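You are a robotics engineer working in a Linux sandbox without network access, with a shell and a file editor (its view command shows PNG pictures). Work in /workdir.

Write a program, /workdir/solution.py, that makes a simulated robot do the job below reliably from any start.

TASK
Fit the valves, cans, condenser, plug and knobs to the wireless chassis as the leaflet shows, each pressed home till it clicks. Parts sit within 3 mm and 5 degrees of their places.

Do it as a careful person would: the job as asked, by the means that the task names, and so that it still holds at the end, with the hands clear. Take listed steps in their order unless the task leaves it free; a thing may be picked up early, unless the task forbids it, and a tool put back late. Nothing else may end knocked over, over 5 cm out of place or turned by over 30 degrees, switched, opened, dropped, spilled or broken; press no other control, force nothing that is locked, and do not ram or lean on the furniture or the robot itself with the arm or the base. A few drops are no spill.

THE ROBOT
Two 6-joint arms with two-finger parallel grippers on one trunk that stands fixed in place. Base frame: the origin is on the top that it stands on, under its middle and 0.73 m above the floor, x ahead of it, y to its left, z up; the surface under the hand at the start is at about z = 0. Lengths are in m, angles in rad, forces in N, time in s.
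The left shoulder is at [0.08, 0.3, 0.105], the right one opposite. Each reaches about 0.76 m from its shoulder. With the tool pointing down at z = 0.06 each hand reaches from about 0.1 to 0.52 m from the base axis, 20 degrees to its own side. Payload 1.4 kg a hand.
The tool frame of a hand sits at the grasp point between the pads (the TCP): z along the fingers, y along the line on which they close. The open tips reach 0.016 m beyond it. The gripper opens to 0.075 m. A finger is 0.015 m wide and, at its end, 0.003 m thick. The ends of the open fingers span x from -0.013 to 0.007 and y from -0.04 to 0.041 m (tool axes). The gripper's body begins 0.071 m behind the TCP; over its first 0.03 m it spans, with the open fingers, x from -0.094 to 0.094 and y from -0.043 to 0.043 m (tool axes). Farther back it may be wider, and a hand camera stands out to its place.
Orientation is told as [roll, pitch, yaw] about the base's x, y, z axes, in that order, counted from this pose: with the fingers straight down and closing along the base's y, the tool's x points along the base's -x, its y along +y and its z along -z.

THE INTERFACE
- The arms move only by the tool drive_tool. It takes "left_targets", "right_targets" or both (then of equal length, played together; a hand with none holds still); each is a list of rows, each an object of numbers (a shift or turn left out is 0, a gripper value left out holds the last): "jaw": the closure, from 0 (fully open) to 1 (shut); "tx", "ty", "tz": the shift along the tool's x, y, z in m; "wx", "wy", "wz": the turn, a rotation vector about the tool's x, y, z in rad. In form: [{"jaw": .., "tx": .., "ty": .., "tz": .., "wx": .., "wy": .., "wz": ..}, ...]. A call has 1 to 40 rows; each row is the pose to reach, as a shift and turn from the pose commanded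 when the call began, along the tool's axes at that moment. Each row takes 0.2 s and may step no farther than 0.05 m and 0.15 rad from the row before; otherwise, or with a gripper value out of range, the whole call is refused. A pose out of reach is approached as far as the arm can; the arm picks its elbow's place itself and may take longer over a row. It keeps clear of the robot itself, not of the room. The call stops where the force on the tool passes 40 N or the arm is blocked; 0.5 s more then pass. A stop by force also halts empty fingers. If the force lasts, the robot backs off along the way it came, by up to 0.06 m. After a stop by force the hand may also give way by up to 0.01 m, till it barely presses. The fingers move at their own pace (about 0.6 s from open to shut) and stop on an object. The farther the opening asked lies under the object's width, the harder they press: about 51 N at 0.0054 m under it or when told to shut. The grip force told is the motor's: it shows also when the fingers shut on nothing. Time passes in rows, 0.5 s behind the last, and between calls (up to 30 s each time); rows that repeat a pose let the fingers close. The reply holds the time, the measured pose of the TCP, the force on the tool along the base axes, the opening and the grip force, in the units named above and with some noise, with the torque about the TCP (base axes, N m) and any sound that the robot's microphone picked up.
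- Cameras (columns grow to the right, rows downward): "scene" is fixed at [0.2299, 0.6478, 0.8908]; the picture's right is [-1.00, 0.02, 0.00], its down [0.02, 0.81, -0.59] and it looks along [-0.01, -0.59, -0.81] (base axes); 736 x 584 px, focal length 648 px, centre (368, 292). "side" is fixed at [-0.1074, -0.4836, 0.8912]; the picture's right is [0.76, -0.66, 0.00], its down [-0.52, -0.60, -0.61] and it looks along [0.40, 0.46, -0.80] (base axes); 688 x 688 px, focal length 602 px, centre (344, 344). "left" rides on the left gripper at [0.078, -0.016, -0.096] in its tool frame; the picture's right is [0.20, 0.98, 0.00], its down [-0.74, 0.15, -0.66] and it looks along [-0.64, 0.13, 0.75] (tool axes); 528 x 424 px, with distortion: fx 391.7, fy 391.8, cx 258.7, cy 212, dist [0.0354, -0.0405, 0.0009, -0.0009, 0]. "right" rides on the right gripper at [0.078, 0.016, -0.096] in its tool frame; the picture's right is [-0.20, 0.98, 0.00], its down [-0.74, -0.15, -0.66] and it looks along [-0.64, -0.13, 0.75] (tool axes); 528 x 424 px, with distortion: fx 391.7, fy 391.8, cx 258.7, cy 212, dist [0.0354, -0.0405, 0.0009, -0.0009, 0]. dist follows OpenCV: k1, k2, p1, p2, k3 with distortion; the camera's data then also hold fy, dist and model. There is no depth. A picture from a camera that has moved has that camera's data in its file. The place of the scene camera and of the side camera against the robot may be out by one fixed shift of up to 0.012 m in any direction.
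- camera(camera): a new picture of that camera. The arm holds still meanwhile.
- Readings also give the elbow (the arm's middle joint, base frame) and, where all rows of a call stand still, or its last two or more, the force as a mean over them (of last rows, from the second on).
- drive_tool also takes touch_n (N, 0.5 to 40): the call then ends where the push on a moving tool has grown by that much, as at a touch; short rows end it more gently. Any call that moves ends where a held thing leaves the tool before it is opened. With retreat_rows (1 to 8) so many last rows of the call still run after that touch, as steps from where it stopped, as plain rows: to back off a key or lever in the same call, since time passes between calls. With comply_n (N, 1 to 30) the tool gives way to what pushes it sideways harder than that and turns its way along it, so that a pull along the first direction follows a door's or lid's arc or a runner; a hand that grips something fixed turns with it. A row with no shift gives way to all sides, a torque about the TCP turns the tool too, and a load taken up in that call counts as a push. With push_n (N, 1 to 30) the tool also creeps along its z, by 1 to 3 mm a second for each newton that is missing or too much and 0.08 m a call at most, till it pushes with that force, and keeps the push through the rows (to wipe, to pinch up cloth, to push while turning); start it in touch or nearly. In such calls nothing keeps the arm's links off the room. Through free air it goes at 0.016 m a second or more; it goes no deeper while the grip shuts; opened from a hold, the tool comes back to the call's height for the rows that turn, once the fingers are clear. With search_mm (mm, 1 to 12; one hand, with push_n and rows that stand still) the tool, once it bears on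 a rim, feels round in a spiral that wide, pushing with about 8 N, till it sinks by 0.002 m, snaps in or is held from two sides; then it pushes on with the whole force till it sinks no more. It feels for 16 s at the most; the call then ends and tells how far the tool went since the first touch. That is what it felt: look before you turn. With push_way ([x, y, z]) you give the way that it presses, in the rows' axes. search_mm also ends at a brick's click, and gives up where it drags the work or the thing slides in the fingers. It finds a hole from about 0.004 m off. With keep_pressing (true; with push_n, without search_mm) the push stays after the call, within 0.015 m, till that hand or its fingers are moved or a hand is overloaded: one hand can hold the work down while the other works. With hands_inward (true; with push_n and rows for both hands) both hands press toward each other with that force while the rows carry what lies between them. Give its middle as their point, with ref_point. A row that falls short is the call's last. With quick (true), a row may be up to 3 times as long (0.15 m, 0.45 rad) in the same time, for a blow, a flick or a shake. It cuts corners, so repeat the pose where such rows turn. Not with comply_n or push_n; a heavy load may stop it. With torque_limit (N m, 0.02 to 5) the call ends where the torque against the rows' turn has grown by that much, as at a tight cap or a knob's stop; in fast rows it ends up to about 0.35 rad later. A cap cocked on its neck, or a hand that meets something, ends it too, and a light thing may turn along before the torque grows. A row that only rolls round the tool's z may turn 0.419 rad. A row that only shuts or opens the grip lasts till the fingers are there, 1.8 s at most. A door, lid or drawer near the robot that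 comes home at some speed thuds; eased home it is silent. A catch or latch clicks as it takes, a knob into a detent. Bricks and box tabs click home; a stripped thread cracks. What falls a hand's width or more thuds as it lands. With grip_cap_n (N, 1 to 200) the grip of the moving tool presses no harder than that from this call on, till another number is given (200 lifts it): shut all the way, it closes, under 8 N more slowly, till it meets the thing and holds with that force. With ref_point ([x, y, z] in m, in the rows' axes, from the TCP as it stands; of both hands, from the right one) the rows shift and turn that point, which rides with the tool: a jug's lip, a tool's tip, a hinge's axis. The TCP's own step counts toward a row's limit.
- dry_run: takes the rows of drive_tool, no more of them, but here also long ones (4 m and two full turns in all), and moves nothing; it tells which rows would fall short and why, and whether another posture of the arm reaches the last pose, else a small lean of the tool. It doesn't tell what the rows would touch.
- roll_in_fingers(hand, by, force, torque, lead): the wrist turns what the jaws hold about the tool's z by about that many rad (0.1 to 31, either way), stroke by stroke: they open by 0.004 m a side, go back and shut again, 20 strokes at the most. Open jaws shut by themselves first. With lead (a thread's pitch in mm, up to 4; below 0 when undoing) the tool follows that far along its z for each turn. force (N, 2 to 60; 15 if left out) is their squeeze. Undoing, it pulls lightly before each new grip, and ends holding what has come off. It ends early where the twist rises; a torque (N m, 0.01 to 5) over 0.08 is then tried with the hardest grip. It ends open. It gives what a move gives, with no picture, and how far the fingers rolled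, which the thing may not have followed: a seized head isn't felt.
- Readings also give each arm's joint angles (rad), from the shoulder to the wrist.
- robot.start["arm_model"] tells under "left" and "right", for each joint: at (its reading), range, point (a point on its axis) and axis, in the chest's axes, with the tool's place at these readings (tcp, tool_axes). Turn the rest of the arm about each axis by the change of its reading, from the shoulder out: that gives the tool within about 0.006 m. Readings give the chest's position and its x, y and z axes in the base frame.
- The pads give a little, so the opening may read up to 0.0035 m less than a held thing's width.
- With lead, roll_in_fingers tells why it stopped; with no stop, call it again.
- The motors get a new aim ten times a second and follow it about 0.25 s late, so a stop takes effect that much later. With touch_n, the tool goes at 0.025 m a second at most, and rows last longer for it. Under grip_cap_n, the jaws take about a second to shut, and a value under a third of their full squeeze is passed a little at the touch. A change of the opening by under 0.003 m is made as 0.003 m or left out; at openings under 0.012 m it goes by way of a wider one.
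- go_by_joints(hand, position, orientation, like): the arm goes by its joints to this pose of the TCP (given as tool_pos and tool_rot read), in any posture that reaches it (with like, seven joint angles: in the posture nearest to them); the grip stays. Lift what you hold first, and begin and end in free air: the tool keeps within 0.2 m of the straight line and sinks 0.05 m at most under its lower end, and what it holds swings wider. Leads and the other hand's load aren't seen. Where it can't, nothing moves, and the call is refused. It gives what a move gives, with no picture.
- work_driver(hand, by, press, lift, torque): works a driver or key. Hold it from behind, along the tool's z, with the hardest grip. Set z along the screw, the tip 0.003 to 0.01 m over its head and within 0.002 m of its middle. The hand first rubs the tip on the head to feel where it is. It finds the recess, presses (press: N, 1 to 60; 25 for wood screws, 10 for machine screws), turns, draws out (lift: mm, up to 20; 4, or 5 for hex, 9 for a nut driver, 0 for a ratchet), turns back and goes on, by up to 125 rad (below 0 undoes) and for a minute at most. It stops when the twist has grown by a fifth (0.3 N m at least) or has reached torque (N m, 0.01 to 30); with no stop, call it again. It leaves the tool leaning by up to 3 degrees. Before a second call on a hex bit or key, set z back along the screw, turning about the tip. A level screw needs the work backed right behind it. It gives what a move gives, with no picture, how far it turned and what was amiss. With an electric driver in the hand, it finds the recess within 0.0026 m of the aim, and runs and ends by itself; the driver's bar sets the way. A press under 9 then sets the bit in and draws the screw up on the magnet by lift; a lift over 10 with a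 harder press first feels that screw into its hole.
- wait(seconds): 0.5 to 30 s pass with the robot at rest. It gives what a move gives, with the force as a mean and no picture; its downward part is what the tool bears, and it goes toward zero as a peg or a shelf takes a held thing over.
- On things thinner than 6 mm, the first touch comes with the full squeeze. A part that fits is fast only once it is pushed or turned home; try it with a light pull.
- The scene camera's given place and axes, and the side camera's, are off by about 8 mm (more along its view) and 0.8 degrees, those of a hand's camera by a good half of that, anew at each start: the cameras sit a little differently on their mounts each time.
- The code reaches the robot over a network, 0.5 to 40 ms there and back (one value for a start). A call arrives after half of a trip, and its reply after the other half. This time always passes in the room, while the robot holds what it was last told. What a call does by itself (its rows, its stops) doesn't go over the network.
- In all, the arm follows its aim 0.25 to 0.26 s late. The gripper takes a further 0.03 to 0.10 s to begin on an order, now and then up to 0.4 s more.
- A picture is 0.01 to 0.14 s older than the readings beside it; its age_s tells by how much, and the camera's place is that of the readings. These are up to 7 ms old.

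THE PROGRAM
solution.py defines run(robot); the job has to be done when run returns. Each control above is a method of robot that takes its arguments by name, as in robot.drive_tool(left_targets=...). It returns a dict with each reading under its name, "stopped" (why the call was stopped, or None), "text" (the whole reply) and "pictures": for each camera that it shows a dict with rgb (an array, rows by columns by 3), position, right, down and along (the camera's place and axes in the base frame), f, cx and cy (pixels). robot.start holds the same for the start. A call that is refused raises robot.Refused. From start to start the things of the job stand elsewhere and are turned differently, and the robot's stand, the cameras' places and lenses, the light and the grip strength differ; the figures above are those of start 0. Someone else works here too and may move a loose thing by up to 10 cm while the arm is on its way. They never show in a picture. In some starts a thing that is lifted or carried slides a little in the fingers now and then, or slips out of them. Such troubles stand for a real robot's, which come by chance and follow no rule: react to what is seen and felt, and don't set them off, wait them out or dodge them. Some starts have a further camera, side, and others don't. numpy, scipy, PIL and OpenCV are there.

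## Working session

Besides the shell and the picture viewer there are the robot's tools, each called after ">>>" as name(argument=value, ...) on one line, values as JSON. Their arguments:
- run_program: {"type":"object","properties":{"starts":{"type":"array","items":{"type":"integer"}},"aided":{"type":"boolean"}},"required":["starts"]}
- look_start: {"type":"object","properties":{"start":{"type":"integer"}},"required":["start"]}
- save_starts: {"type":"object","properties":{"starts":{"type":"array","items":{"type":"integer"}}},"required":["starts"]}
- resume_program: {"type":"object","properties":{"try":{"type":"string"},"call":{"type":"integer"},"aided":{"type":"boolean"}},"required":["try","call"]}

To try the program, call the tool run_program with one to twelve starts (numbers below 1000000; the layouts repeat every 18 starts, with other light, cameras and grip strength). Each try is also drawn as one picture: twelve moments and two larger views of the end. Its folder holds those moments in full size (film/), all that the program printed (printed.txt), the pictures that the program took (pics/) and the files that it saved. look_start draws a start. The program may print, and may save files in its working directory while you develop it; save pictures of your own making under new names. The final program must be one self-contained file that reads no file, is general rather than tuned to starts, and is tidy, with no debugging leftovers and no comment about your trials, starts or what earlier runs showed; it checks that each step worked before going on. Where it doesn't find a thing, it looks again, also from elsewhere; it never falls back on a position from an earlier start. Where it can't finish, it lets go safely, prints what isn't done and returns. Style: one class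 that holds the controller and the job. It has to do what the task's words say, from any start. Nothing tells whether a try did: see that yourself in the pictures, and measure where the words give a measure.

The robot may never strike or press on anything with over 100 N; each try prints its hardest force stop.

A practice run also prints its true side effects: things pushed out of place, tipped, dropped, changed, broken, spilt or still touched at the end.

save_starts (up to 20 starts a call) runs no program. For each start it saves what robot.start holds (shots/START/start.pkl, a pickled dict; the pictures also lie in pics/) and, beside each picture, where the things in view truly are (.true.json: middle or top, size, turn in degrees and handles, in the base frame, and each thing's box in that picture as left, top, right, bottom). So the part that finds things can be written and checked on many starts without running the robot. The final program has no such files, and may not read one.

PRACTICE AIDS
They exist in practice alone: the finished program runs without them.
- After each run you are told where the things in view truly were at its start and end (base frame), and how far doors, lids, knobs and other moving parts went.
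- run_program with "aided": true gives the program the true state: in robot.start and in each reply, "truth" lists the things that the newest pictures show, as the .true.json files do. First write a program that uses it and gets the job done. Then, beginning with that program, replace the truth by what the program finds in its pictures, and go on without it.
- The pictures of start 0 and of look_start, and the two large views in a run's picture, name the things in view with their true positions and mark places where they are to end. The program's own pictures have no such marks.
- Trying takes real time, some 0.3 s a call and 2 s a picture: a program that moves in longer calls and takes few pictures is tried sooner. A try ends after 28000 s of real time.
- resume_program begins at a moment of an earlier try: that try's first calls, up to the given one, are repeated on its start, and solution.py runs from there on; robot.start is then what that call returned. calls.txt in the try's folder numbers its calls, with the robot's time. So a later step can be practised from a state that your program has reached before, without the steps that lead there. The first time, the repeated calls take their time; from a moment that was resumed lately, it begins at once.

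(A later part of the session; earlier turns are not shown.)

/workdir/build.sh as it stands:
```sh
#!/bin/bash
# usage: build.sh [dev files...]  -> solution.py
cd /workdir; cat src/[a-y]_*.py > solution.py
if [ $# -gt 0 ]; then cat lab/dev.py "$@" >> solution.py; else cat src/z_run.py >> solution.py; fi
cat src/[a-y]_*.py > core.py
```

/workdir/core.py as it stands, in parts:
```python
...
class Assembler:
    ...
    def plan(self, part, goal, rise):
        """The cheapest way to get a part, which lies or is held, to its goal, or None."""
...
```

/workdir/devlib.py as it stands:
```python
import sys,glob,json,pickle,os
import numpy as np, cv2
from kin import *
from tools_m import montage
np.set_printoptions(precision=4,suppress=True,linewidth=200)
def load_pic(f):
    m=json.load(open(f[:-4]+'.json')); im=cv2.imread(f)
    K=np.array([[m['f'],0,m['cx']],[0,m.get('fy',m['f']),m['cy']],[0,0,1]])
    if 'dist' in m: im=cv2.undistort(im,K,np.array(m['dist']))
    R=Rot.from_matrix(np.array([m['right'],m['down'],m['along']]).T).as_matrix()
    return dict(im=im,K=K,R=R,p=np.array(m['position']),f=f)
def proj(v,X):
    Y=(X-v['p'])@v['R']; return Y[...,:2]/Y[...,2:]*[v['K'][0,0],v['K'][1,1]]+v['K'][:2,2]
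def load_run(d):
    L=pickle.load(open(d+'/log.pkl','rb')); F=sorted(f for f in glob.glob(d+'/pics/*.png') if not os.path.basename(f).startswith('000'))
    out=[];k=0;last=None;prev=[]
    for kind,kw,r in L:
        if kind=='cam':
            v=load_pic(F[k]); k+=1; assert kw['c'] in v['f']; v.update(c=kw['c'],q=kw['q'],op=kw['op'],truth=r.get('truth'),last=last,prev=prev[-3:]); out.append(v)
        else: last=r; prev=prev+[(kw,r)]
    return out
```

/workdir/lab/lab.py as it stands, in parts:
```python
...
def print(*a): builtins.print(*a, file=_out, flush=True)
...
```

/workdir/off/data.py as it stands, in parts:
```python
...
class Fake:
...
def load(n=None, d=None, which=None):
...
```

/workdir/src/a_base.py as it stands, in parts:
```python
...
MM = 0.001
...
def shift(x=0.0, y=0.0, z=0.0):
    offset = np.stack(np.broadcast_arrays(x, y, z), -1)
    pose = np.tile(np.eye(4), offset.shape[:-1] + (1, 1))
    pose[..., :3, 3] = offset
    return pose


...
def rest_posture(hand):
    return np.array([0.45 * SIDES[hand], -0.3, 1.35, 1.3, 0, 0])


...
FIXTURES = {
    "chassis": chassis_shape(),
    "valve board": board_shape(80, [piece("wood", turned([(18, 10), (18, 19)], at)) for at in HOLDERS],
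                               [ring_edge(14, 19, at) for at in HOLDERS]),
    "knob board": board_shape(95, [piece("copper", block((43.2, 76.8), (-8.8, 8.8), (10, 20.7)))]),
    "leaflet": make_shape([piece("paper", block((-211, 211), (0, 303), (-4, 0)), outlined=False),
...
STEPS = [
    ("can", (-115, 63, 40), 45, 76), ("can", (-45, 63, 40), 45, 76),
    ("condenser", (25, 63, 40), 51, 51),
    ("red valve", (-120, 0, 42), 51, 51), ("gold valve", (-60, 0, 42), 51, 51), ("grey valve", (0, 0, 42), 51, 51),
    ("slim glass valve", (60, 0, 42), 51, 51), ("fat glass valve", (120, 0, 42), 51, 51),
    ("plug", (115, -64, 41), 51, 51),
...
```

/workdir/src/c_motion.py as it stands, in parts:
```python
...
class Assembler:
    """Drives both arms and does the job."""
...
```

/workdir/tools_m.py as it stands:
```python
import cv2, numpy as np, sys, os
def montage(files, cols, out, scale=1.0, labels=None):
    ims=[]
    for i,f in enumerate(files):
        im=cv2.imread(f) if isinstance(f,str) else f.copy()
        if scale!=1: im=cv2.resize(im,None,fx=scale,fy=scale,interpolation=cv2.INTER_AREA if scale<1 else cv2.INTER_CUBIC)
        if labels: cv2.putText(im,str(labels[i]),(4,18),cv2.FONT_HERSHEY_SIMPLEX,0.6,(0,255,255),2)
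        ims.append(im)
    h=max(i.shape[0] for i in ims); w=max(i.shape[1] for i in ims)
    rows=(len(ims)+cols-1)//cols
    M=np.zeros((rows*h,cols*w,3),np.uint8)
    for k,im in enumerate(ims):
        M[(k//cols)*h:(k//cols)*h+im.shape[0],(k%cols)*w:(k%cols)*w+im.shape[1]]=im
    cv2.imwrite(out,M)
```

```bash
cd /workdir; cat lab/dev.py lab/s1.py off/data.py off/mkworld.py lab/mock.py off/d2.py
```

```text
import builtins, pickle, time, traceback, copy
np.set_printoptions(precision=4, suppress=True, linewidth=220)
_out = open('out.txt', 'w')
def log(*a): builtins.print(*a, file=_out, flush=True)
class Dev(Assembler):
    def __init__(self, robot):
        self.LOG, self.VIEWS, self.truth = [], [], robot.start.get('truth')
        super().__init__(robot)
    def note(self, reply):
        super().note(reply)
        self.LOG.append(({h: (a.aim, a.joints) for h, a in self.arms.items()}, {k: v for k, v in reply.items() if k not in ('pictures', 'text', 'arm_model')}))
        if reply['stopped'] or 'out of reach' in reply['text']: log('  !!', reply['time_s'], [l for l in reply['text'].split('\n') if 'stop' in l or 'reach' in l])
        if reply.get('heard'): log('  heard', reply['time_s'], reply['heard'])
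    def look(self, hand):
        robot = self.robot; got = {}
        class Spy:
            def camera(_, **kw):
                got.update(robot.camera(**kw)); return got
        self.robot = Spy()
        try: view = super().look(hand)
        finally: self.robot = robot
        self.truth = got.get('truth'); view.index = len(self.VIEWS)
        self.VIEWS.append(dict(hand=hand, postures=view.postures, picture={k: v for k, v in got['pictures'][hand].items() if k != 'rgb'}, truth=self.truth, time=self.reply['time_s'],
                               errors={h: a.errors for h, a in self.arms.items()}, grips={h: (a.part.name, a.grip) for h, a in self.arms.items() if a.part},
                               fixtures={k: f.pose for k, f in self.fixtures.items()}, parts=[(p.name, p.pose, p.hand) for p in self.parts]))
        return view
    def save(self):
        pickle.dump(dict(log=self.LOG, views=self.VIEWS, errors={h: a.errors for h, a in self.arms.items()}, mounts={h: a.mount for h, a in self.arms.items()},
                         fixtures={k: f.pose for k, f in self.fixtures.items()}, sightings=[vars(s) for s in self.sightings], truth=self.robot.start.get('truth'),
                         extra=getattr(self, 'extra', None)), open('log.pkl', 'wb'))
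def run(robot):
    S = Dev(robot); t0 = time.process_time()
    try:
        for hand in SIDES:
            S.reset_aim(hand); S.slide(hand, shift(-0.03, 0, 0.06) @ S.tool(hand) @ turn('y', -0.25), 0.02)
        for hand in SIDES: S.travel(hand, rest_posture(hand))
        t = [t for t in robot.start['truth'] if 'chassis' in t['name']][0]
        S.fixtures['chassis'] = Record(shape=FIXTURES['chassis'], pose=shift(*t['centre'][:2]) @ turn('z', np.radians(t['yaw'])), hand=None)
        for hand, side in SIDES.items():
            middle = np.stack(grid([0.25, 0.31, 0.37], [-0.04, 0.03, 0.1], [0.04]), -1)
            spots = place(S.fixtures['chassis'].pose, np.stack(grid(np.linspace(-0.13, 0.13, 6), np.linspace(-0.07, 0.07, 3), [0.045]), -1))
            for kw in (dict(spots=middle, count=2, distances=(0.3, 0.36), lowest=0.9), dict(spots=spots, count=6, distances=(0.16, 0.28), lowest=0.55)):
                for view in S.survey(hand, **kw):
                    n = sum(s.hand == hand for s in S.sightings)
                    f = S.sight_chassis(view, 50 if n < 2 else 24)
                    log(view.index, hand, view.postures[hand][0].round(2), f and (round(f.match, 2), f.count, (f.move * 1000).round(1)), round(time.process_time() - t0))
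                    if f: S.calibrate()
            for view in S.survey(hand, np.stack(grid([0.5, 0.6], np.linspace(-0.2, 0.3, 6), [0.05, 0.2]), -1), 2, (0.35, 0.5), 0.1): log(view.index, hand, 'leaflet')
            spots = np.stack(grid(np.arange(0.14, 0.58, 0.04), side * np.arange(0.11, 0.5, 0.04), [0.02]), -1)
            for view in S.survey(hand, spots, 9):
                f = S.sight_chassis(view)
                log(view.index, hand, view.postures[hand][0].round(2), f and (round(f.match, 2), f.count, (f.move * 1000).round(1)), round(time.process_time() - t0))
                if f: S.calibrate()
            S.travel(hand, rest_posture(hand))
        log({h: a.errors * 1000 for h, a in S.arms.items()}, to_vector(S.fixtures['chassis'].pose), t)
    finally: S.save()
import sys, os, glob, json, pickle, numpy as np, cv2
sys.path.insert(0, '/workdir')
from core import *
import core
from tools_m import montage
np.set_printoptions(precision=4, suppress=True, linewidth=220)
def run_dir(n): return sorted(glob.glob(f'/workdir/runs/01[567]_start{n}'))[-1]
class Fake:
    class Refused(Exception): pass
    def __init__(s, n): s.start = pickle.load(open(f'/workdir/shots/{n % 18}/start.pkl', 'rb'))
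def truth_of(n):
    out = []
    for f in ('scene', 'side', 'left', 'right'):
        p = f'/workdir/shots/{n % 18}/pics/000_{f}.true.json'
        if os.path.exists(p):
            for t in json.load(open(p))['things']:
                if not any(u['name'] == t['name'] and np.linalg.norm(np.subtract(u['centre'], t['centre'])) < 0.02 for u in out): out.append(t)
    return out
def load(n=None, d=None, which=None):
    cal = d is None; d = d or run_dir(n); n = int(d.split('start')[-1]); L = pickle.load(open(d + '/log.pkl', 'rb'))
    S = Assembler(Fake(n)); S.L = L
    for h, a in S.arms.items(): a.errors, a.mount = L['errors'][h], L['mounts'][h]
    if cal:
        C = pickle.load(open(f'/workdir/tmp/cal{n}.pkl', 'rb'))
        for h, a in S.arms.items(): a.errors = C['e'][h]
    for k, p in L['fixtures'].items(): S.fixtures[k] = Record(shape=FIXTURES[k], pose=p, hand=None, name=k)
    S.sightings = [Record(**{'name': 'chassis', **s}) for s in L['sightings']]
    files = [f for f in sorted(glob.glob(d + '/pics/*.png'), key=lambda f: int(os.path.basename(f).split('_')[0])) if not os.path.basename(f).startswith('000')]
    views = []
    for i, (v, f) in enumerate(zip(L['views'], files)):
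        if which is not None and i not in which: continue
        pic = dict(v['picture'], rgb=cv2.imread(f)[..., ::-1])
        w = S.view_of(v['hand'], pic, v['postures']); w.index, w.file, w.rec = i, f, v; views.append(w)
    return S, views
def bgr(view, gain=1): return np.ascontiguousarray((np.clip((view.tone ** 2 - 0.01) * gain, 0, 1) * 255).astype(np.uint8)[..., ::-1])
def draw(im, view, thing, colour=(0, 255, 0), solids=None, k=1, spacing=3):
    _, px, _ = outline(view, thing.shape, thing.pose, solids or (), spacing)
    for x, y in (px + 0.5) * k - 0.5: cv2.circle(im, (int(x * 16), int(y * 16)), 8, colour, -1, cv2.LINE_AA, 4)
    return im
def ground(n, S):
    G = pickle.load(open(f'/workdir/tmp/cal{n}.pkl', 'rb')); G = dict(fixtures=G['f'], parts=G['p'])
    for k, p in G['fixtures'].items(): S.fixtures[k] = Record(shape=FIXTURES[k], pose=p, hand=None, name=k)
    return [Record(name=k, shape=SHAPES[k], pose=p, hand=None, match=m, fitted=False, sure=True, failed=[]) for k, p, m in G['parts']]
def crop(v, centre, half=0.06, size=220, things=(), solids=None):
    px = project(v, centre[None])[0]; r = half * v.lens[0, 0] / norm(centre - v.camera[:3, 3]); k = size / 2 / r
    M = np.array([[k, 0, size / 2 - k * px[0]], [0, k, size / 2 - k * px[1]]]); im = cv2.warpAffine(bgr(v), M, (size, size), flags=cv2.INTER_CUBIC)
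    for t, colour in zip(things, [(0, 255, 0), (0, 0, 255), (255, 255, 0)] * 9):
        for x, y in outline(v, t.shape, t.pose, solids or (), 3)[1] * k + M[:, 2]: cv2.circle(im, (int(x * 16), int(y * 16)), 8, colour, -1, cv2.LINE_AA, 4)
    return im
from data import *
ims=[]
for n in range(18):
    S,V=load(n); P=ground(n,S); S.parts=P; fx=pickle.load(open(f'/workdir/tmp/fx{n}.pkl','rb'))
    S.fixtures['leaflet']=Record(name='leaflet',shape=FIXTURES['leaflet'],pose=fx.get('leaflet',shift(.489,-.012,.004)@turn('z',-np.pi/2)@turn('x',LEAFLET_SLOPE)),hand=None)
    for p in P:
        if p.name=='can': S.tell_ends(p,V)
    S.map_clutter(V); pickle.dump(dict(f={k:f.pose for k,f in S.fixtures.items()},p=[(p.name,p.pose) for p in P],c=np.float32(S.clutter),e={h:a.errors for h,a in S.arms.items()}),open(f'/workdir/tmp/world{n}.pkl','wb'))
    h=((S.clutter<0)*np.arange(1,18)).max(2); im=cv2.resize(cv2.applyColorMap(np.uint8(h*20)[::-1,::-1],cv2.COLORMAP_INFERNO),None,fx=2,fy=2,interpolation=0)
    for t in S.things():
        for e in t.shape.pieces[:2]:
            c=(place(t.pose,e.corners)-FIRST_CELL)/CELL; cv2.polylines(im,[cv2.convexHull(np.int32(np.c_[219.5-c[:,1],99.5-c[:,0]]*2))],True,(0,255,0))
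    ims.append(im)
montage(ims,4,'/workdir/tmp/m.png',0.9,list(range(18)))
"""kinematic mock: checks row limits only"""
import sys, os, pickle, runpy, json, numpy as np
from scipy.spatial.transform import Rotation as Rot
R0 = np.diag([-1., 1, -1])
class Mock:
    class Refused(Exception): pass
    def __init__(s, n=0):
        s.start = pickle.load(open(f'/workdir/shots/{n}/start.pkl', 'rb')); s.start['truth'] = json.load(open(f'/workdir/shots/{n}/pics/000_scene.true.json'))['things']
        s.p = {h: np.array(s.start[h + '_tool_pos']) for h in ('left', 'right')}
        s.R = {h: Rot.from_euler('xyz', s.start[h + '_tool_rot']).as_matrix() @ R0 for h in s.p}; s.n = 0
    def reply(s):
        s.n += 1; r = dict(s.start); r['text'] = ''
        for h in s.p: r[h + '_tool_pos'] = s.p[h].tolist(); r[h + '_tool_rot'] = Rot.from_matrix(s.R[h] @ R0).as_euler('xyz').tolist()
        return r
    def go_by_joints(s, hand, position, orientation, like=None):
        s.p[hand] = np.array(position); s.R[hand] = Rot.from_euler('xyz', orientation).as_matrix() @ R0; return s.reply()
    def drive_tool(s, **kw):
        for h in s.p:
            rows = kw.get(h + '_targets')
            if not rows: continue
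            assert len(rows) <= 40
            V = np.array([[0] * 6] + [[r.get(k, 0) for k in ('tx', 'ty', 'tz', 'wx', 'wy', 'wz')] for r in rows], float)
            assert np.linalg.norm(np.diff(V[:, :3], axis=0), axis=1).max() <= 0.05
            assert (Rot.from_rotvec(V[:-1, 3:]).inv() * Rot.from_rotvec(V[1:, 3:])).magnitude().max() <= 0.15
            s.p[h] = s.p[h] + s.R[h] @ V[-1, :3]; s.R[h] = s.R[h] @ Rot.from_rotvec(V[-1, 3:]).as_matrix()
        return s.reply()
    def camera(s, camera):
        r = s.reply(); p = dict(s.start['pictures'][camera]); R1 = Rot.from_euler('xyz', s.start[camera + '_tool_rot']).as_matrix() @ R0; D = s.R[camera] @ R1.T
        p['position'] = s.p[camera] + D @ (p['position'] - s.start[camera + '_tool_pos'])
        for k in ('right', 'down', 'along'): p[k] = D @ p[k]
        r['pictures'] = {camera: p}; return r
    def wait(s, seconds): return s.reply()
    def dry_run(s, **kw): return s.reply()
os.makedirs('/tmp/mock', exist_ok=True); os.chdir('/tmp/mock')
m = Mock(); runpy.run_path('/workdir/solution.py')['run'](m); print('ok', m.n, 'calls')
from data import *
import time
def miss(a,b,sh):
    m=shift(z=sh.length/2); return norm((a@m)[:3,3]-(b@m)[:3,3])*1000, np.degrees(np.arccos(np.clip(a[:3,2]@b[:3,2],-1,1))), np.degrees(np.arccos(min(1,abs(a[:3,1]@b[:3,1]))))*(not sh.round)
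R=[]
for n in map(int,sys.argv[1:]):
    S,V=load(n); P=ground(n,S); G=S.fixtures; t0=time.time()
    S.fixtures={'chassis':G['chassis']}; C=gather(V,S.things()); r=[]
    for name,ys in (('valve board',(0.1,0.5)),('knob board',(-0.5,-0.05))):
        ok=S.find_fixture(name,V,C,(0.2,0.48),ys,(-np.pi,np.pi)); f=S.fixtures.get(name)
        r.append(f and (round(f.match,2),round(1000*norm(f.pose[:3,3]-G[name].pose[:3,3]),1),round(float(f.pose[:3,0]@G[name].pose[:3,0]),3)))
    S.find_fixture('leaflet',V,C,(0.4,0.6),(-0.2,0.25),(-2.1,-1.05),LEAFLET_SLOPE); f=S.fixtures.get('leaflet')
    print(n,[x and x[1]<2 for x in r].count(True),f and round(float(f.match),2))
    pickle.dump({k:f.pose for k,f in S.fixtures.items()},open(f'/workdir/tmp/fx{n}.pkl','wb'))
    S.find_parts(V,S.parts)
    for p in S.parts:
        e=p.pose is not None and min((miss(p.pose,q.pose,p.shape) for q in P if q.name==p.name))
        if not e or e[0]>3 or max(e[1:])>8: print('    BAD',p.name,e and np.round(e,1),e and round(p.rating,2),getattr(p,'votes',''),e and p.pose[:3,3].round(2))
        elif not p.sure: print('    unsure',p.votes)
    for name,o in S.offers: R.append((n,name,o.around,o.match,o.colour,o.count,o.rating,*min(miss(o.pose,q.pose,o.shape) for q in P if q.name==name),min(miss(o.pose,q.pose,o.shape)[0] for q in P)))
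    print('   ',round(time.time()-t0),'s',flush=True)
pickle.dump(R,open(f'/workdir/tmp/offers{sys.argv[1]}.pkl','wb'))
```

```bash
cd /workdir; cat lab/lab.py lab/t5.py; cat runs/014_start0/out.txt | head -120
```

```text
import pickle
np.set_printoptions(precision=4, suppress=True, linewidth=200)
X5 = {'left': np.array([-0.0021,  0.0072, -0.0028, -0.0151,  0.0199, -0.002 ,  0.0029,  0.0001, -0.0088,  0.0039, -0.0042, -0.004 , -0.003 , -0.002 , -0.0057,  0.006 , -0.0229, -0.0009]), 'right': np.array([ 0.0006, -0.0013,  0.0038,  0.0482, -0.0016,  0.0191,  0.0066,  0.0035, -0.0043, -0.0036, -0.0028, -0.0024,  0.0125, -0.0016, -0.0048, -0.0078, -0.0108,  0.0003])}
CH0 = shift(0.33, 0.005, 0) @ turn("z", -np.pi / 2)
SG = np.array([1, 1, -1, 1, 1, 1])
class Lab:
    def __init__(s, robot):
        s.robot = robot; s.LOG = []; s.q = {}; s.aim = {}; s.T = {}
        s.note(robot.start)
        s.truth = robot.start.get('truth')
    def note(s, r):
        s.last = r
        for h in SIDES:
            pose = shift(*r[h + "_tool_pos"]); pose[:3, :3] = Rotation.from_euler("xyz", r[h + "_tool_rot"]).as_matrix() @ DOWN[:3, :3]
            s.q[h] = solve_joints(inverse(arm_base(h)) @ pose)[0]
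            s.aim.setdefault(h, s.q[h])
        s.LOG.append((dict(s.aim), dict(s.q), {k: v for k, v in r.items() if k != 'pictures'}))
    def base(s, h): return arm_base(h) @ from_vector(X5[h][12:18])
    def tool(s, h, q=None): return s.base(h) @ arm_frames((s.q[h] if q is None else q) + X5[h][:6])[3]
    def ik(s, h, pose):
        q, m = solve_joints(inverse(s.base(h)) @ pose)
        assert np.all(m > 0), (q, m)
        return q - X5[h][:6]
    def go(s, h, q):
        T = arm_base(h) @ arm_frames(q)[3]
        r = s.robot.go_by_joints(hand=h, position=T[:3, 3].tolist(), orientation=Rotation.from_matrix(T[:3, :3] @ DOWN[:3, :3].T).as_euler('xyz').tolist())
        s.aim[h] = q; s.note(r); return r
    def rows(s, h, Q, jaw=None, **kw):
        V = to_vector(inverse(arm_frames(s.aim[h])[3]) @ arm_frames(np.array(Q))[3])
        rows = [dict(zip(['tx', 'ty', 'tz', 'wx', 'wy', 'wz'], map(float, v))) for v in V]
        if jaw is not None:
            for r in rows: r['jaw'] = jaw
        r = s.robot.drive_tool(**{h + '_targets': rows}, **kw); s.aim[h] = np.array(Q[-1]); s.note(r)
        if r['stopped']: print('STOP', h, r['stopped'])
        for line in r['text'].split('\n'):
            if not line.startswith(("left", "right", "time_s", "chest", "stops so far")) and line.strip(): print('   TEXT', line)
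        return r
    def goq(s, h, q, jaw=None, hold=0, speed=1, **kw):
        q0 = s.aim[h]
        for n in range(2, 300):
            Q = q0 + (q - q0) * np.linspace(0, 1, n)[:, None]; T = arm_frames(Q)[3]; d = to_vector(inverse(T[:-1]) @ T[1:])
            if norm(d[:, :3]).max() < 0.04 * speed and norm(d[:, 3:]).max() < 0.13 * speed: break
        Q = list(Q[1:]) + [q] * hold
        while Q:
            r = s.rows(h, Q[:18], jaw, **kw); Q = Q[18:]
        return r
    def line(s, h, pose, step=0.01, jaw=None, **kw):
        T0 = s.tool(h); v = to_vector(inverse(T0) @ pose); n = int(max(1, np.ceil(max(norm(v[:3]) / step, norm(v[3:]) / 0.08))))
        Q = s.ik(h, T0 @ from_vector(v * np.linspace(0, 1, n + 1)[:, None]))
        Q = Q[1:] + FRICTION * np.clip(np.diff(Q, axis=0) / 0.002, -1, 1)
        return s.rows(h, Q, jaw, **kw)
    def dither(s, h, q, amps):
        return s.rows(h, [q + SG * FRICTION * a * (-1) ** k for k, a in enumerate(amps)] + [q])
    def settle(s, h, q, n=4, tol=0.0015, log=False):
        for i in range(n):
            e = q - s.q[h]
            if np.abs(e).max() < tol: break
            s.rows(h, [np.where(np.abs(e) > tol, q + FRICTION * np.sign(e), s.q[h])] * 2)
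            if log: print('   settle', (q - s.q[h]) * 1000)
    def jaw(s, h, jaw, **kw): return s.rows(h, [s.aim[h]] * 3, jaw, **kw)
    def cam(s, c):
        r = s.robot.camera(camera=c); s.truth = r.get('truth'); return r
    def where(s, name, near):
        c = [t for t in s.truth or [] if name in t['name']]
        return min(c, key=lambda t: norm(np.array(t['centre']) - near)) if c else None
    def show(s, h, tag=''):
        r = s.last
        print(tag, 't', r['time_s'], 'tcp', s.tool(h)[:3, 3] * 1000, 'F', r[h + '_force'], r.get(h + '_mean force'), 'open', r[h + '_opening'], r[h + '_finger_force'], 'aim-q', ((s.aim[h] - s.q[h]) * 1000).round())
    def save(s): pickle.dump(s.LOG, open('log.pkl', 'wb'))
def down_pose(h, p, lean=0.25, roll=0.0):
    az = np.arctan2(p[1] - 0.3 * SIDES[h], p[0] - 0.06)
    return shift(*p) @ turn('z', az + roll) @ turn('y', -lean) @ DOWN
PARK = {h: np.array([0.3 * SIDES[h], -0.2, 1.4, 1.3, 0, 0]) for h in SIDES}
import builtins
_out = open('out.txt', 'w')
def print(*a): builtins.print(*a, file=_out, flush=True)
def settle2(s, h, q, n=4, tol=0.002):
    if not hasattr(s, 'fr'): s.fr = {k: np.array([6, 16, 17, 19, 13, 12]) * 1e-3 for k in SIDES}
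    for i in range(n):
        e = q - s.q[h]; go = np.abs(e) > tol
        if not go.any(): break
        s.rows(h, [np.where(go, q + s.fr[h] * np.sign(e), s.q[h])] * 2)
        s.fr[h] = np.clip(s.fr[h] + 0.6 * go * np.sign(e) * (q - s.q[h]), 0.003, 0.03)
    print('  settled', ((q - s.q[h]) * 1000).round(1), (s.fr[h] * 1000).round())
Lab.settle = settle2
def grasp_tf(height, phi, spin, depth=0.0):
    """tool in part frame: TCP on the axis at height; phi: part's top leans toward +x_tool"""
    return shift(z=height) @ turn('z', spin) @ DOWN @ turn('y', -phi) @ shift(z=depth)
def press(S, h, forces, name=None, stop=True):
    for f in forces:
        tau = jacobian(S.q[h]).T @ [0, 0, -f, 0, 0, 0]
        a, b = S.aim[h], S.q[h] + tau / STIFFNESS
        r = S.rows(h, [a + (b - a) * k for k in (0.34, 0.67, 1, 1)]); S.show(h, 'press %d' % f)
        new = {k: v for k, v in r.items() if not k.startswith(('left', 'right', 'chest', 'time', 'text', 'truth', 'pictures')) and v}
        if new: print('   NEW', new)
        if r['stopped'] or (stop and 'snap' in r['text']): break
    return r
def relax(S, h):
    a, q = S.aim[h], S.q[h]
    S.rows(h, [a + (q - a) * k / 4 for k in range(1, 5)]); S.show(h, 'relaxed')
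def descend(S, h, T, depth, step=0.002):
    Q = S.ik(h, shift(z=-np.linspace(0, depth, int(abs(depth) / step) + 1)) @ T)
    return S.rows(h, Q[1:] + S.fr[h] * np.clip(np.diff(Q, axis=0) / 0.002, -1, 1))
def creep(S, h, T, depth, step=0.0025):
    """closed loop descent"""
    n = int(round(depth / step))
    for k in range(1, n + 1):
        q = S.ik(h, shift(z=-step * k) @ T); e = q - S.q[h]
        S.rows(h, [q + S.fr[h] * np.clip(e / 0.003, -1, 1)] * 2)
        d = (S.tool(h)[:3, 3] - T[:3, 3]) * 1000
        if -d[2] < k * step * 1000 - 6: break
    print('   crept', k * step * 1000, d.round(1))
def balls(h, T, opening):
    b = np.vstack([finger_points(opening, True), palm_balls(h)]); return np.c_[place(T, b[:, :3]), b[:, 3]]
def gap(a, b): return (cdist(a[:, :3], b[:, :3]) - a[:, 3:] - b[:, 3]).min()
def ikm(S, h, T):
    q, m = solve_joints(inverse(S.base(h)) @ T); return q - X5[h][:6], m
def job(S, name, centre, axis_deg, L, R, a, hA, hB, seat, enter):
    b = OTHER[a]; P = shift(*centre) @ turn('z', np.radians(axis_deg)) @ turn('y', np.pi / 2) @ shift(z=-L / 2)
    best = (-1,)
    for phi in np.radians([-115] if L < 0.06 else [90, -90] if L > 0.083 else [108]):
        for spin in np.radians([0, 180]):
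            G = grasp_tf(hA, phi, spin, -0.002); T = P @ G
            if T[2, 2] > -0.5: continue
            m = ikm(S, a, np.array([T, T @ shift(z=-0.05), shift(z=0.07) @ T]))[1].min() - 0.2 * abs(abs(phi) - np.pi / 2)
            if m > best[0]: best = (m, G, phi)
    m, GA, phi = best; print('pick', m, np.degrees(phi))
    wide = 2 * R + 0.02; jaw = 1 - wide / 0.075
    pos = np.stack(grid([0.28, 0.34], [-0.05, 0.05], [0.22, 0.28]), -1); az, el, sp = grid(circle_of(12), np.radians([20, 50, 80, 110]), circle_of(12))
    H = (shift(*pos.T)[:, None] @ (turn('z', az) @ turn('y', el) @ turn('z', sp) @ shift(z=-L / 2))[None]).reshape(-1, 4, 4)
    mA = np.minimum(ikm(S, a, H @ GA)[1], ikm(S, a, H @ GA @ shift(z=-0.06))[1]); best = (-1,)
    for spin in circle_of(12):
        GB = grasp_tf(hB, 0.33, spin); g = min(gap(balls(a, GA, o1), balls(b, GB, o2)) for o1, o2 in ((2 * R, wide), (2 * R, 2 * R), (wide, 2 * R)))
        m = np.minimum(mA, np.minimum(ikm(S, b, H @ GB)[1], ikm(S, b, H @ shift(z=0.06) @ GB)[1])); k = m.argmax(); print('spin', round(np.degrees(spin)), 'gap', round(g * 1000), 'margin', m[k].round(2), (m > 0.1).sum())
        score = min(m[k], 0.4) + min(g, 0.012) * 30
        if g > 0.004 and score > best[0]: best = (score, GB, H[k], spin)
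    _, GB, Hk, spin = best; print('chosen', np.degrees(spin), Hk)
    T = P @ GA
    S.goq(a, S.ik(a, shift(z=0.07) @ T), jaw=jaw); S.line(a, T @ shift(z=-0.05)); S.cam(a); S.line(a, T); S.settle(a, S.ik(a, T)); S.jaw(a, 1.0); S.show(a, 'closed')
    S.line(a, shift(z=0.07) @ T); S.cam(a); S.goq(a, PARK[a]); S.goq(a, S.ik(a, Hk @ GA)); S.settle(a, S.ik(a, Hk @ GA), 2)
    S.goq(b, S.ik(b, Hk @ shift(z=0.06) @ GB), jaw=jaw); S.settle(b, S.ik(b, Hk @ shift(z=0.06) @ GB), 2); S.cam(b); print(S.where(name, Hk[:3, 3]), place(Hk, np.array([[0, 0, L / 2]])))
    S.line(b, Hk @ GB); S.settle(b, S.ik(b, Hk @ GB), 3); S.cam(b); S.cam(a); S.cam('side'); S.jaw(b, 1.0); S.show(b, 'taken'); S.show(a, 'giver')
    S.jaw(a, jaw); S.line(a, Hk @ GA @ shift(z=-0.06)); S.cam(b); S.cam(a); S.show(b, 'held'); S.goq(a, PARK[a]); S.go(b, S.q[b]); S.go(a, S.q[a]); h = b
    goal = shift(*(CH0 @ shift(*(MM * np.array(seat))))[:3, 3]); az2 = np.arctan2(goal[1, 3] - 0.3 * SIDES[h], goal[0, 3] - 0.06); G2 = grasp_tf(hB, 0.33, az2)
    above = shift(0, 0, MM * (enter - seat[2] + 7)) @ goal @ G2
    S.goq(h, S.ik(h, shift(z=0.025) @ above @ turn('y', -0.25))); S.line(h, above); S.settle(h, S.ik(h, above)); S.cam(h); t = S.where(name, S.tool(h)[:3, 3]); print(t, 'goal', goal[:3, 3]); S.show(h, 'above')
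    centre = S.tool(h)[:2, 3] + np.clip(goal[:2, 3] - t['centre'][:2], -0.006, 0.006); above[:2, 3] = centre
    creep(S, h, above, MM * (enter - seat[2] + 22)); S.cam(h); print(S.where(name, S.tool(h)[:3, 3]))
    r = press(S, h, [8, 12, 15, 18, 21, 24, 27, 30])
    if not r['stopped']: relax(S, h)
    S.go(h, S.q[h]); S.jaw(h, jaw); S.line(h, shift(z=0.04) @ S.tool(h) @ turn('y', -0.2)); S.cam(h); print(S.where(name, goal[:3, 3])); S.goq(h, PARK[h])
def run(robot):
    S = Lab(robot); S.fr = {k: np.array([6, 16, 17, 19, 13, 12]) * 1e-3 for k in SIDES}
    try:
        for h in SIDES: S.go(h, S.ik(h, down_pose(h, [0.33, 0.3 * SIDES[h], 0.22], 0.4))); S.goq(h, PARK[h])
        job(S, 'gold valve', [0.366, 0.211, 0.027], 125, 0.086, 0.017, 'left', 0.038, 0.074, (-60, 0, 43), 51)
        job(S, 'fat glass', [0.327, 0.369, 0.02], -7, 0.08, 0.02, 'left', 0.034, 0.066, (120, 0, 43), 51)
    finally: S.save()
pick 0.23889039902229947 -90.0
spin 0 gap -18 margin 0.29 19
spin 30 gap 12 margin 0.31 30
spin 60 gap 10 margin 0.51 43
spin 90 gap 14 margin 0.52 46
spin 120 gap 10 margin 0.57 48
spin 150 gap 11 margin 0.61 50
spin 180 gap 13 margin 0.62 52
spin 210 gap 11 margin 0.62 44
spin 240 gap 10 margin 0.38 30
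spin 270 gap 14 margin 0.25 7
spin 300 gap 10 margin 0.17 2
spin 330 gap 12 margin 0.23 6
chosen 90.0 [[ 0.3578  0.3802 -0.8529  0.3767]
 [-0.7934 -0.3578 -0.4924  0.0712]
 [-0.4924  0.8529  0.1736  0.2725]
 [ 0.      0.      0.      1.    ]]
  settled [-1.6  1.9 -2.2 -1.  -0.5 -0.9] [ 6. 17. 18. 13. 13. 12.]
closed t 15.3 tcp [368.4022 208.292   29.364 ] F [0.6, 0.1, 0.8] [1.15, -0.38, 0.86] open 0.0334 50.9 aim-q [-4.  0. -0. 11.  0. -1.]
  settled [-0.2 -1.3 -5.2 -8.2 -3.7  1.5] [ 6. 16. 16. 23. 20.  9.]
  settled [ 2.2 -0.1 -4.2  1.7 -2.7 -1.7] [ 6. 13. 18. 22.  9. 10.]
{'name': 'gold valve', 'centre': [0.341, 0.051, 0.279], 'size': [0.034, 0.034, 0.086], 'yaw': 113.0, 'tilt': 77, 'foot_top_z': [0.247, 0.311]} [[0.34 0.05 0.28]]
  settled [-2.9  3.1 -1.4 -0.5 -1.3  0.6] [ 7. 15. 22. 17.  7. 10.]
taken t 35.7 tcp [312.3571  34.3652 284.9288] F [0.3, -1.1, 1.4] [-0.15, -0.92, 1.73] open 0.033 50.7 aim-q [-2. 17. -3.  2.  1. -8.]
giver t 35.7 tcp [341.741   54.1684 278.6987] F [-1.8, 0.7, -1.1] [-1.56, 0.54, -2.34] open 0.0333 50.0 aim-q [ -0.   0. -15. -26. -11.   5.]
held t 39.0 tcp [312.3573  34.3534 284.6362] F [-0.8, -0.4, 2.0] None open 0.033 51.2 aim-q [-2. 16. -3.  1.  2. -7.]
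  settled [ 2.1  0.7 -5.3  0.9 -2.4  1.3] [ 3. 14. 18.  9.  5. 10.]
{'name': 'gold valve', 'centre': [0.328, 0.063, 0.097], 'size': [0.034, 0.034, 0.086], 'yaw': 143.0, 'tilt': 3, 'foot_top_z': [0.053, 0.141]} goal [0.33  0.065 0.043]
above t 51.3 tcp [330.021   63.9995 130.8199] F [-2.8, -4.1, -0.7] None open 0.033 50.5 aim-q [ -1.   2. -20.  -8.   4.   1.]
   crept 15.0 [-0.5 -0.3 -7.5]
{'name': 'gold valve', 'centre': [0.33, 0.066, 0.091], 'size': [0.034, 0.034, 0.086], 'yaw': 143.0, 'tilt': 1, 'foot_top_z': [0.048, 0.135]}
press 8 t 58.1 tcp [330.5157  65.6216 123.4938] F [-0.4, -0.8, 5.9] None open 0.033 50.7 aim-q [-2. 44. 26. 41. -1. -1.]
press 12 t 59.4 tcp [329.8226  65.5045 122.7375] F [-1.4, -2.7, 7.9] None open 0.033 51.1 aim-q [-0. 64. 45. 57. -4. -1.]
press 15 t 60.7 tcp [329.2514  65.5651 120.6914] F [-1.4, -0.2, 13.0] None open 0.033 50.8 aim-q [-2. 79. 53. 74. -2. -0.]
press 18 t 62.0 tcp [328.6527  64.7432 119.0782] F [-3.0, -3.9, 14.5] None open 0.033 50.8 aim-q [ 1. 97. 65. 83. -5. -0.]
   TEXT heard: snap
press 21 t 63.3 tcp [328.3931  64.7881 114.8602] F [-0.7, -2.5, 17.1] None open 0.033 50.8 aim-q [ -1. 110.  69. 102.  -4.  -2.]
   NEW {'heard': 'snap'}
relaxed t 64.7 tcp [330.0826  67.0461 118.6516] F [2.9, 2.2, 2.7] None open 0.033 50.5 aim-q [-1.  4.  6.  6.  3. -1.]
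{'name': 'gold valve', 'centre': [0.331, 0.066, 0.085], 'size': [0.034, 0.034, 0.086], 'yaw': 143.0, 'tilt': 2, 'foot_top_z': [0.042, 0.129]}
pick 0.5443262051928089 108.0
spin 0 gap 4 margin 0.54 59
spin 30 gap 2 margin 0.67 99
spin 60 gap 2 margin 0.64 114
spin 90 gap 8 margin 0.67 118
spin 120 gap 2 margin 0.67 113
spin 150 gap 2 margin 0.67 99
spin 180 gap 3 margin 0.67 77
spin 210 gap 2 margin 0.59 49
spin 240 gap 2 margin 0.43 17
spin 270 gap 8 margin 0.11 1
spin 300 gap 2 margin 0.31 4
spin 330 gap 2 margin 0.39 22
chosen 90.0 [[ 0.1547  0.9107 -0.383   0.2953]
 [-0.7321 -0.1547 -0.6634 -0.0235]
 [-0.6634  0.383   0.6428  0.1943]
 [ 0.      0.      0.      1.    ]]
  settled [ -1.    7.8   4.6 -29.2  -1.   -0.7] [ 7. 30. 29. 30. 19.  9.]
closed t 81.5 tcp [316.8839 366.6114  24.2302] F [-2.8, -1.5, 11.5] [-2.9, -0.53, 11.47] open 0.039 50.9 aim-q [ -3.  38.  30. -55.  16.   7.]
  settled [ -2.5   5.4 -17.1  -6.1   3.1  -1.2] [ 7. 18. 23. 21. 19.  9.]
  settled [-4.9 -5.8  1.7 -6.4 -1.1 -1.2] [ 8.  9. 18. 20.  5. 14.]
{'name': 'fat glass valve', 'centre': [0.276, -0.053, 0.218], 'size': [0.04, 0.04, 0.08], 'yaw': 3.0, 'tilt': 47, 'foot_top_z': [0.171, 0.266]} [[ 0.28 -0.05  0.22]]
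  settled [ 0.5  3.8 -1.6  1.  -1.5  0.7] [ 9. 11. 18. 19. 10. 14.]
taken t 100.7 tcp [269.6363 -69.3416 235.3362] F [-1.6, 1.3, -1.0] [-1.39, -0.23, 0.04] open 0.0384 51.2 aim-q [ 0. 12.  1.  8. -3.  1.]
giver t 100.7 tcp [279.2596 -40.652  212.5406] F [0.6, -0.4, -3.7] [0.1, -0.31, -3.55] open 0.0389 50.7 aim-q [ -1. -12. -27.  14.   0.   2.]
held t 103.7 tcp [269.6082 -69.2078 233.2829] F [-1.8, -0.5, 0.2] None open 0.0384 51.2 aim-q [ 0.  8. -1.  6. -3.  1.]
  settled [ 0.6 -0.9 -6.5  3.  -1.   0.8] [ 8. 13. 14. 18.  9. 14.]
{'name': 'fat glass valve', 'centre': [0.326, -0.116, 0.098], 'size': [0.04, 0.04, 0.08], 'yaw': 45.0, 'tilt': 7, 'foot_top_z': [0.056, 0.141]} goal [ 0.33  -0.115  0.043]
above t 116.7 tcp [ 329.38   -115.5512  121.9851] F [2.5, 3.1, 1.0] None open 0.0383 50.5 aim-q [ -8. -13.  11.   2.  -1.   2.]
   crept 20.0 [  2.7   2.3 -13. ]
{'name': 'fat glass valve', 'centre': [0.334, -0.113, 0.088], 'size': [0.04, 0.04, 0.08], 'yaw': 45.0, 'tilt': 6, 'foot_top_z': [0.046, 0.13]}
press 8 t 125.3 tcp [ 335.3981 -112.2031  110.7584] F [0.3, 1.7, 8.4] None open 0.0383 50.8 aim-q [-2. 32. 30. 40. -1. -2.]
press 12 t 126.7 tcp [ 334.7063 -112.027   109.9871] F [0.0, 0.3, 10.1] None open 0.0383 50.0 aim-q [-1. 46. 44. 61. -3.  0.]
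press 15 t 128.0 tcp [ 334.0222 -111.9592  108.2292] F [1.5, 2.4, 15.1] None open 0.0383 50.3 aim-q [-1. 57. 53. 79. -3. -2.]
press 18 t 129.3 tcp [ 333.2241 -112.4757  106.7867] F [0.4, 0.3, 15.6] None open 0.0383 50.7 aim-q [ 0. 70. 64. 90. -4. -0.]
press 21 t 130.6 tcp [ 333.1155 -112.6753  105.8384] F [1.0, 0.7, 19.9] None open 0.0383 50.7 aim-q [  1.  80.  79. 101.  -7.   0.]
   TEXT heard: snap
press 24 t 131.9 tcp [ 331.9357 -113.6296  101.3822] F [-0.2, 0.5, 21.2] None open 0.0383 51.2 aim-q [  0.  88.  81. 118.  -5.  -1.]
   NEW {'heard': 'snap'}
relaxed t 133.2 tcp [ 335.7359 -111.5603  106.0213] F [-0.4, 1.0, 2.8] None open 0.0383 50.2 aim-q [-0.  6.  9.  8.  5. -2.]
{'name': 'fat glass valve', 'centre': [0.334, -0.113, 0.083], 'size': [0.04, 0.04, 0.08], 'yaw': 46.0, 'tilt': 7, 'foot_top_z': [0.041, 0.126]}
```

View /workdir/start0/pics/000_scene.png

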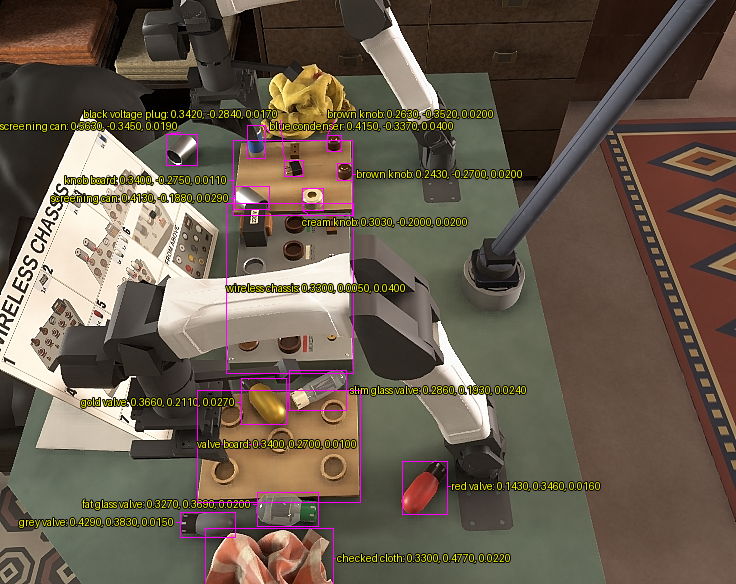

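```bash
cd /workdir; ./build.sh lab/s1.py; cat > off/p1.py <<'E'
from data import *
import time
def world(n):
    W=pickle.load(open(f'/workdir/tmp/world{n}.pkl','rb')); S=Assembler(Fake(n))
    for h,a in S.arms.items(): a.errors=W['e'][h]; a.joints=rest_posture(h); a.aim=a.joints
    for k,p in W['f'].items(): S.fixtures[k]=Record(name=k,shape=FIXTURES[k],pose=p,hand=None)
    P=list(W['p'])
    for part in S.parts:
        k=[i for i,(nm,_) in enumerate(P) if nm==part.name][0]; part.pose=P.pop(k)[1]; part.sure=True
    S.clutter=W['c']; return S
if __name__=='__main__':
  for n in map(int,sys.argv[1:]):
    S=world(n); print('start',n)
    for part,(name,seat,enter,clear) in zip(S.parts,STEPS):
        t0=time.time(); goal=S.fixtures['chassis'].pose@shift(*(MM*np.array(seat)))
        P=S.plan(part,goal,MM*(clear-seat[2]+8))
        tilt=round(np.degrees(np.arccos(part.pose[2,2])))
        sl=lambda g: (round(np.degrees(np.arctan2(-g[2,0],-g[2,2]))),round(1000*g[2,3]))
        if P is None: print('  %-17s'%name,part.pose[:3,3].round(2),tilt,'NONE',S.why,round(time.time()-t0,1))
        else: print('  %-17s'%name,part.pose[:3,3].round(2),tilt,P.hand[0],'cost %.1f pick %.1f beside %.1f'%(P.cost,P.pick_cost,1000*P.beside),sl(P.grip),P.passing and (sl(P.passing.second),round(1000*P.passing.gap,1),np.round(P.passing.why,1)),round(time.time()-t0,1),flush=True)
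        part.pose=goal; part.fitted=True
E
cd off; export OMP_NUM_THREADS=1; timeout 550 python3 p1.py 0 1
```

```text
start 0
  can               [ 0.39 -0.17  0.03] 90 r cost 2.0 pick 0.4 beside 8.2 (90, 7) ((30, 47), np.float64(9.8), array([0.4, 1.5, 0. ])) 6.8
  can               [ 0.57 -0.33  0.02] 90 r cost 2.1 pick 0.5 beside 11.6 (-80, 8) ((20, 42), np.float64(11.4), array([0.5, 1.5, 0.1])) 6.2
  condenser         [ 0.4  -0.34  0.01] 1 r cost 0.0 pick 0.0 beside 22.5 (20, 32) None 6.1
  red valve         [0.12 0.32 0.02] 90 l cost 1.6 pick 0.7 beside 11.9 (60, 54) None 4.7
  gold valve        [0.39 0.17 0.03] 90 l cost 1.7 pick 0.1 beside 11.3 (-60, 14) ((40, 65), np.float64(15.9), array([0.1, 1.6, 0.1])) 5.9
  grey valve        [0.46 0.38 0.02] 88 l cost 1.9 pick 0.2 beside 13.3 (-80, 13) ((30, 49), np.float64(11.5), array([0.2, 1.5, 0.1])) 5.1
  slim glass valve  [0.32 0.21 0.03] 92 l cost 1.6 pick 0.0 beside 10.3 (-90, 12) ((10, 47), np.float64(12.9), array([0. , 1.5, 0.1])) 8.5
  fat glass valve   [0.29 0.37 0.02] 90 l cost 2.9 pick 1.2 beside 7.5 (110, 4) ((10, 57), np.float64(16.3), array([1.2, 1.5, 0.1])) 4.7
  plug              [ 0.35 -0.28  0.02] 94 NONE {'left': (np.float64(inf), np.float64(0.15580606021362467)), 'right': (np.float64(inf), np.float64(0.026176430583995033))} 1.6
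  brown knob        [ 0.25 -0.35  0.01] 1 r cost 0.9 pick 0.4 beside 9.3 (40, 19) None 7.4
  cream knob        [ 0.29 -0.2   0.01] 2 r cost 0.6 pick 0.3 beside 9.8 (0, 19) None 9.3
  brown knob        [ 0.23 -0.27  0.01] 2 r cost 0.6 pick 0.3 beside 10.2 (0, 20) None 8.0
start 1
  can               [ 0.42 -0.21  0.01] 0 r cost 0.1 pick 0.0 beside 16.2 (30, 27) None 6.4
  can               [ 0.52 -0.32  0.02] 90 r cost 2.1 pick 0.5 beside 11.4 (-70, 10) ((30, 44), np.float64(9.6), array([0.5, 1.5, 0.1])) 6.2
  condenser         [ 0.41 -0.36  0.03] 90 r cost 0.8 pick 0.0 beside 10.5 (60, 48) None 5.7
  red valve         [0.32 0.32 0.03] 90 l cost 1.8 pick 0.2 beside 8.4 (110, 4) ((30, 54), np.float64(17.5), array([0.2, 1.5, 0. ])) 5.8
  gold valve        [0.41 0.24 0.01] 1 l cost 0.0 pick 0.0 beside 28.0 (10, 47) None 6.0
  grey valve        [0.41 0.32 0.01] 0 l cost 0.0 pick 0.0 beside 13.0 (10, 32) None 4.6
  slim glass valve  [ 0.26  0.23 -0.  ] 2 l cost 0.0 pick 0.0 beside 16.6 (20, 47) None 6.7
  fat glass valve   [0.35 0.38 0.02] 91 l cost 2.0 pick 0.4 beside 9.1 (-90, 12) ((10, 52), np.float64(15.2), array([0.4, 1.5, 0.1])) 4.4
  plug              [ 0.46 -0.37  0.02] 108 r cost 5.3 pick 2.8 beside 9.2 (-130, 10) ((20, 30), np.float64(6.8), array([2.8, 1.7, 0.3])) 1.9
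  brown knob        [ 0.27 -0.35  0.01] 1 r cost 0.5 pick 0.3 beside 9.6 (20, 19) None 6.9
  cream knob        [ 0.34 -0.17  0.01] 24 r cost 0.5 pick 0.1 beside 8.7 (-20, 17) None 8.2
  brown knob        [ 0.34 -0.27  0.01] 2 r cost 0.5 pick 0.3 beside 9.9 (0, 19) None 8.0
```

```bash
cd /workdir/off; export OMP_NUM_THREADS=1; (timeout 570 python3 p1.py 2 3 4 5 6 7 8 9 > ../tmp/A.txt 2>&1 &); timeout 570 python3 p1.py 10 11 12 13 14 15 16 17 > ../tmp/B.txt 2>&1; sleep 3; cat ../tmp/A.txt ../tmp/B.txt | sed 's/np.float64//g; s/array//g' | awk '/start|NONE|plug/ {print; next} {for(i=1;i<=NF;i++) if($i=="cost" && $(i+1)>2.6) print}'
```

```text
start 2
  can               [ 0.35 -0.17  0.02] 89 NONE {'left': ((inf), (0.0)), 'right': ((inf), (0.11565705919586809))} 4.9
  plug              [ 0.27 -0.34  0.02] 93 r cost 4.9 pick 2.5 beside 7.5 (-90, 14) ((20, 30), (6.4), ([2.5, 1.7, 0. ])) 1.7
start 3
  plug              [ 0.27 -0.19  0.01] 104 r cost 5.1 pick 2.0 beside 4.0 (120, 12) ((20, 30), (4.6), ([2. , 1.7, 0.1])) 1.1
start 4
  red valve         [0.39 0.36 0.02] 90 l cost 3.7 pick 2.2 beside 9.5 (100, 10) ((10, 57), (11.8), ([2.2, 1.5, 0. ])) 6.8
  plug              [ 0.23 -0.22  0.02] 94 NONE {'left': ((inf), (1.5139394494627558)), 'right': ((inf), (0.154320987654321))} 1.2
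start 5
  red valve         [0.34 0.39 0.01] 85 l cost 3.2 pick 2.4 beside 13.0 (-40, 58) None 3.6
  plug              [ 0.25 -0.37  0.01] 91 NONE {'left': ((inf), (0.05512836058379675)), 'right': ((inf), (0.08567622875066076))} 2.0
start 6
  plug              [ 0.28 -0.35  0.02] 88 NONE {'left': ((inf), (0.15580606021362467)), 'right': ((inf), (0.026176430583995033))} 1.4
  brown knob        [ 0.25 -0.18  0.01] 92 r cost 3.2 pick 0.2 beside 8.5 (-110, 7) ((20, 21), (5.5), ([0.2, 2. , 0.1])) 8.1
start 7
  plug              [ 0.37 -0.36  0.02] 99 r cost 6.8 pick 3.8 beside 3.7 (100, 9) ((20, 34), (5.3), ([3.8, 1.9, 0. ])) 1.9
start 8
  red valve         [0.56 0.35 0.01] 90 NONE {'left': ((inf), (0.0)), 'right': ((inf), (0.10468312229600524))} 3.4
  plug              [ 0.34 -0.29  0.01] 4 r cost 0.6 pick 0.3 beside 10.8 (10, 33) None 1.4
start 9
  plug              [ 0.23 -0.38  0.02] 111 r cost 6.6 pick 3.0 beside 3.2 (-120, 15) ((40, 34), (6.6), ([3. , 2.8, 0.2])) 1.4
start 10
  red valve         [0.25 0.28 0.01] 90 NONE {'left': ((inf), (0.0)), 'right': ((inf), (0.37034379591895145))} 3.8
  plug              [ 0.31 -0.25  0.02] 93 r cost 5.8 pick 1.6 beside 5.0 (-110, 25) ((20, 34), (3.0), ([1.6, 1.9, 0.3])) 1.7
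start 11
  plug              [ 0.31 -0.19  0.02] 91 NONE {'left': ((inf), (0.055128360583795125)), 'right': ((inf), (0.076372635213415))} 1.9
start 12
  condenser         [ 0.52 -0.26  0.02] 91 r cost 9.8 pick 8.3 beside 2.4 (-90, 2) ((20, 42), (18.7), ([8.3, 1.5, 0. ])) 5.8
  plug              [ 0.36 -0.22  0.01] 90 NONE {'left': ((inf), (0.0856762287506748)), 'right': ((inf), (0.1192895985078022))} 2.2
start 13
  plug              [ 0.38 -0.19  0.02] 89 NONE {'left': ((inf), (0.05512836058379164)), 'right': ((inf), (0.07637263521341156))} 1.8
start 14
  plug              [ 0.32 -0.37  0.02] 92 NONE {'left': ((inf), (0.026176430583995033)), 'right': ((inf), (0.026176430583995033))} 1.5
start 15
  condenser         [ 0.52 -0.4   0.02] 90 r cost 2.9 pick 1.4 beside 11.1 (-80, 9) ((30, 54), (21.5), ([1.4, 1.5, 0.1])) 5.0
  plug              [ 0.24 -0.26  0.02] 88 r cost 8.4 pick 2.5 beside 7.8 (-90, 23) ((40, 37), (3.0), ([2.5, 3.8, 0. ])) 1.3
start 16
  plug              [ 0.38 -0.34  0.02] 91 NONE {'left': ((inf), (1.2463953816591036)), 'right': ((inf), (0.15580606021362467))} 1.2
start 17
  plug              [ 0.34 -0.29  0.01] 1 r cost 0.5 pick 0.3 beside 9.5 (10, 31) None 1.1
```

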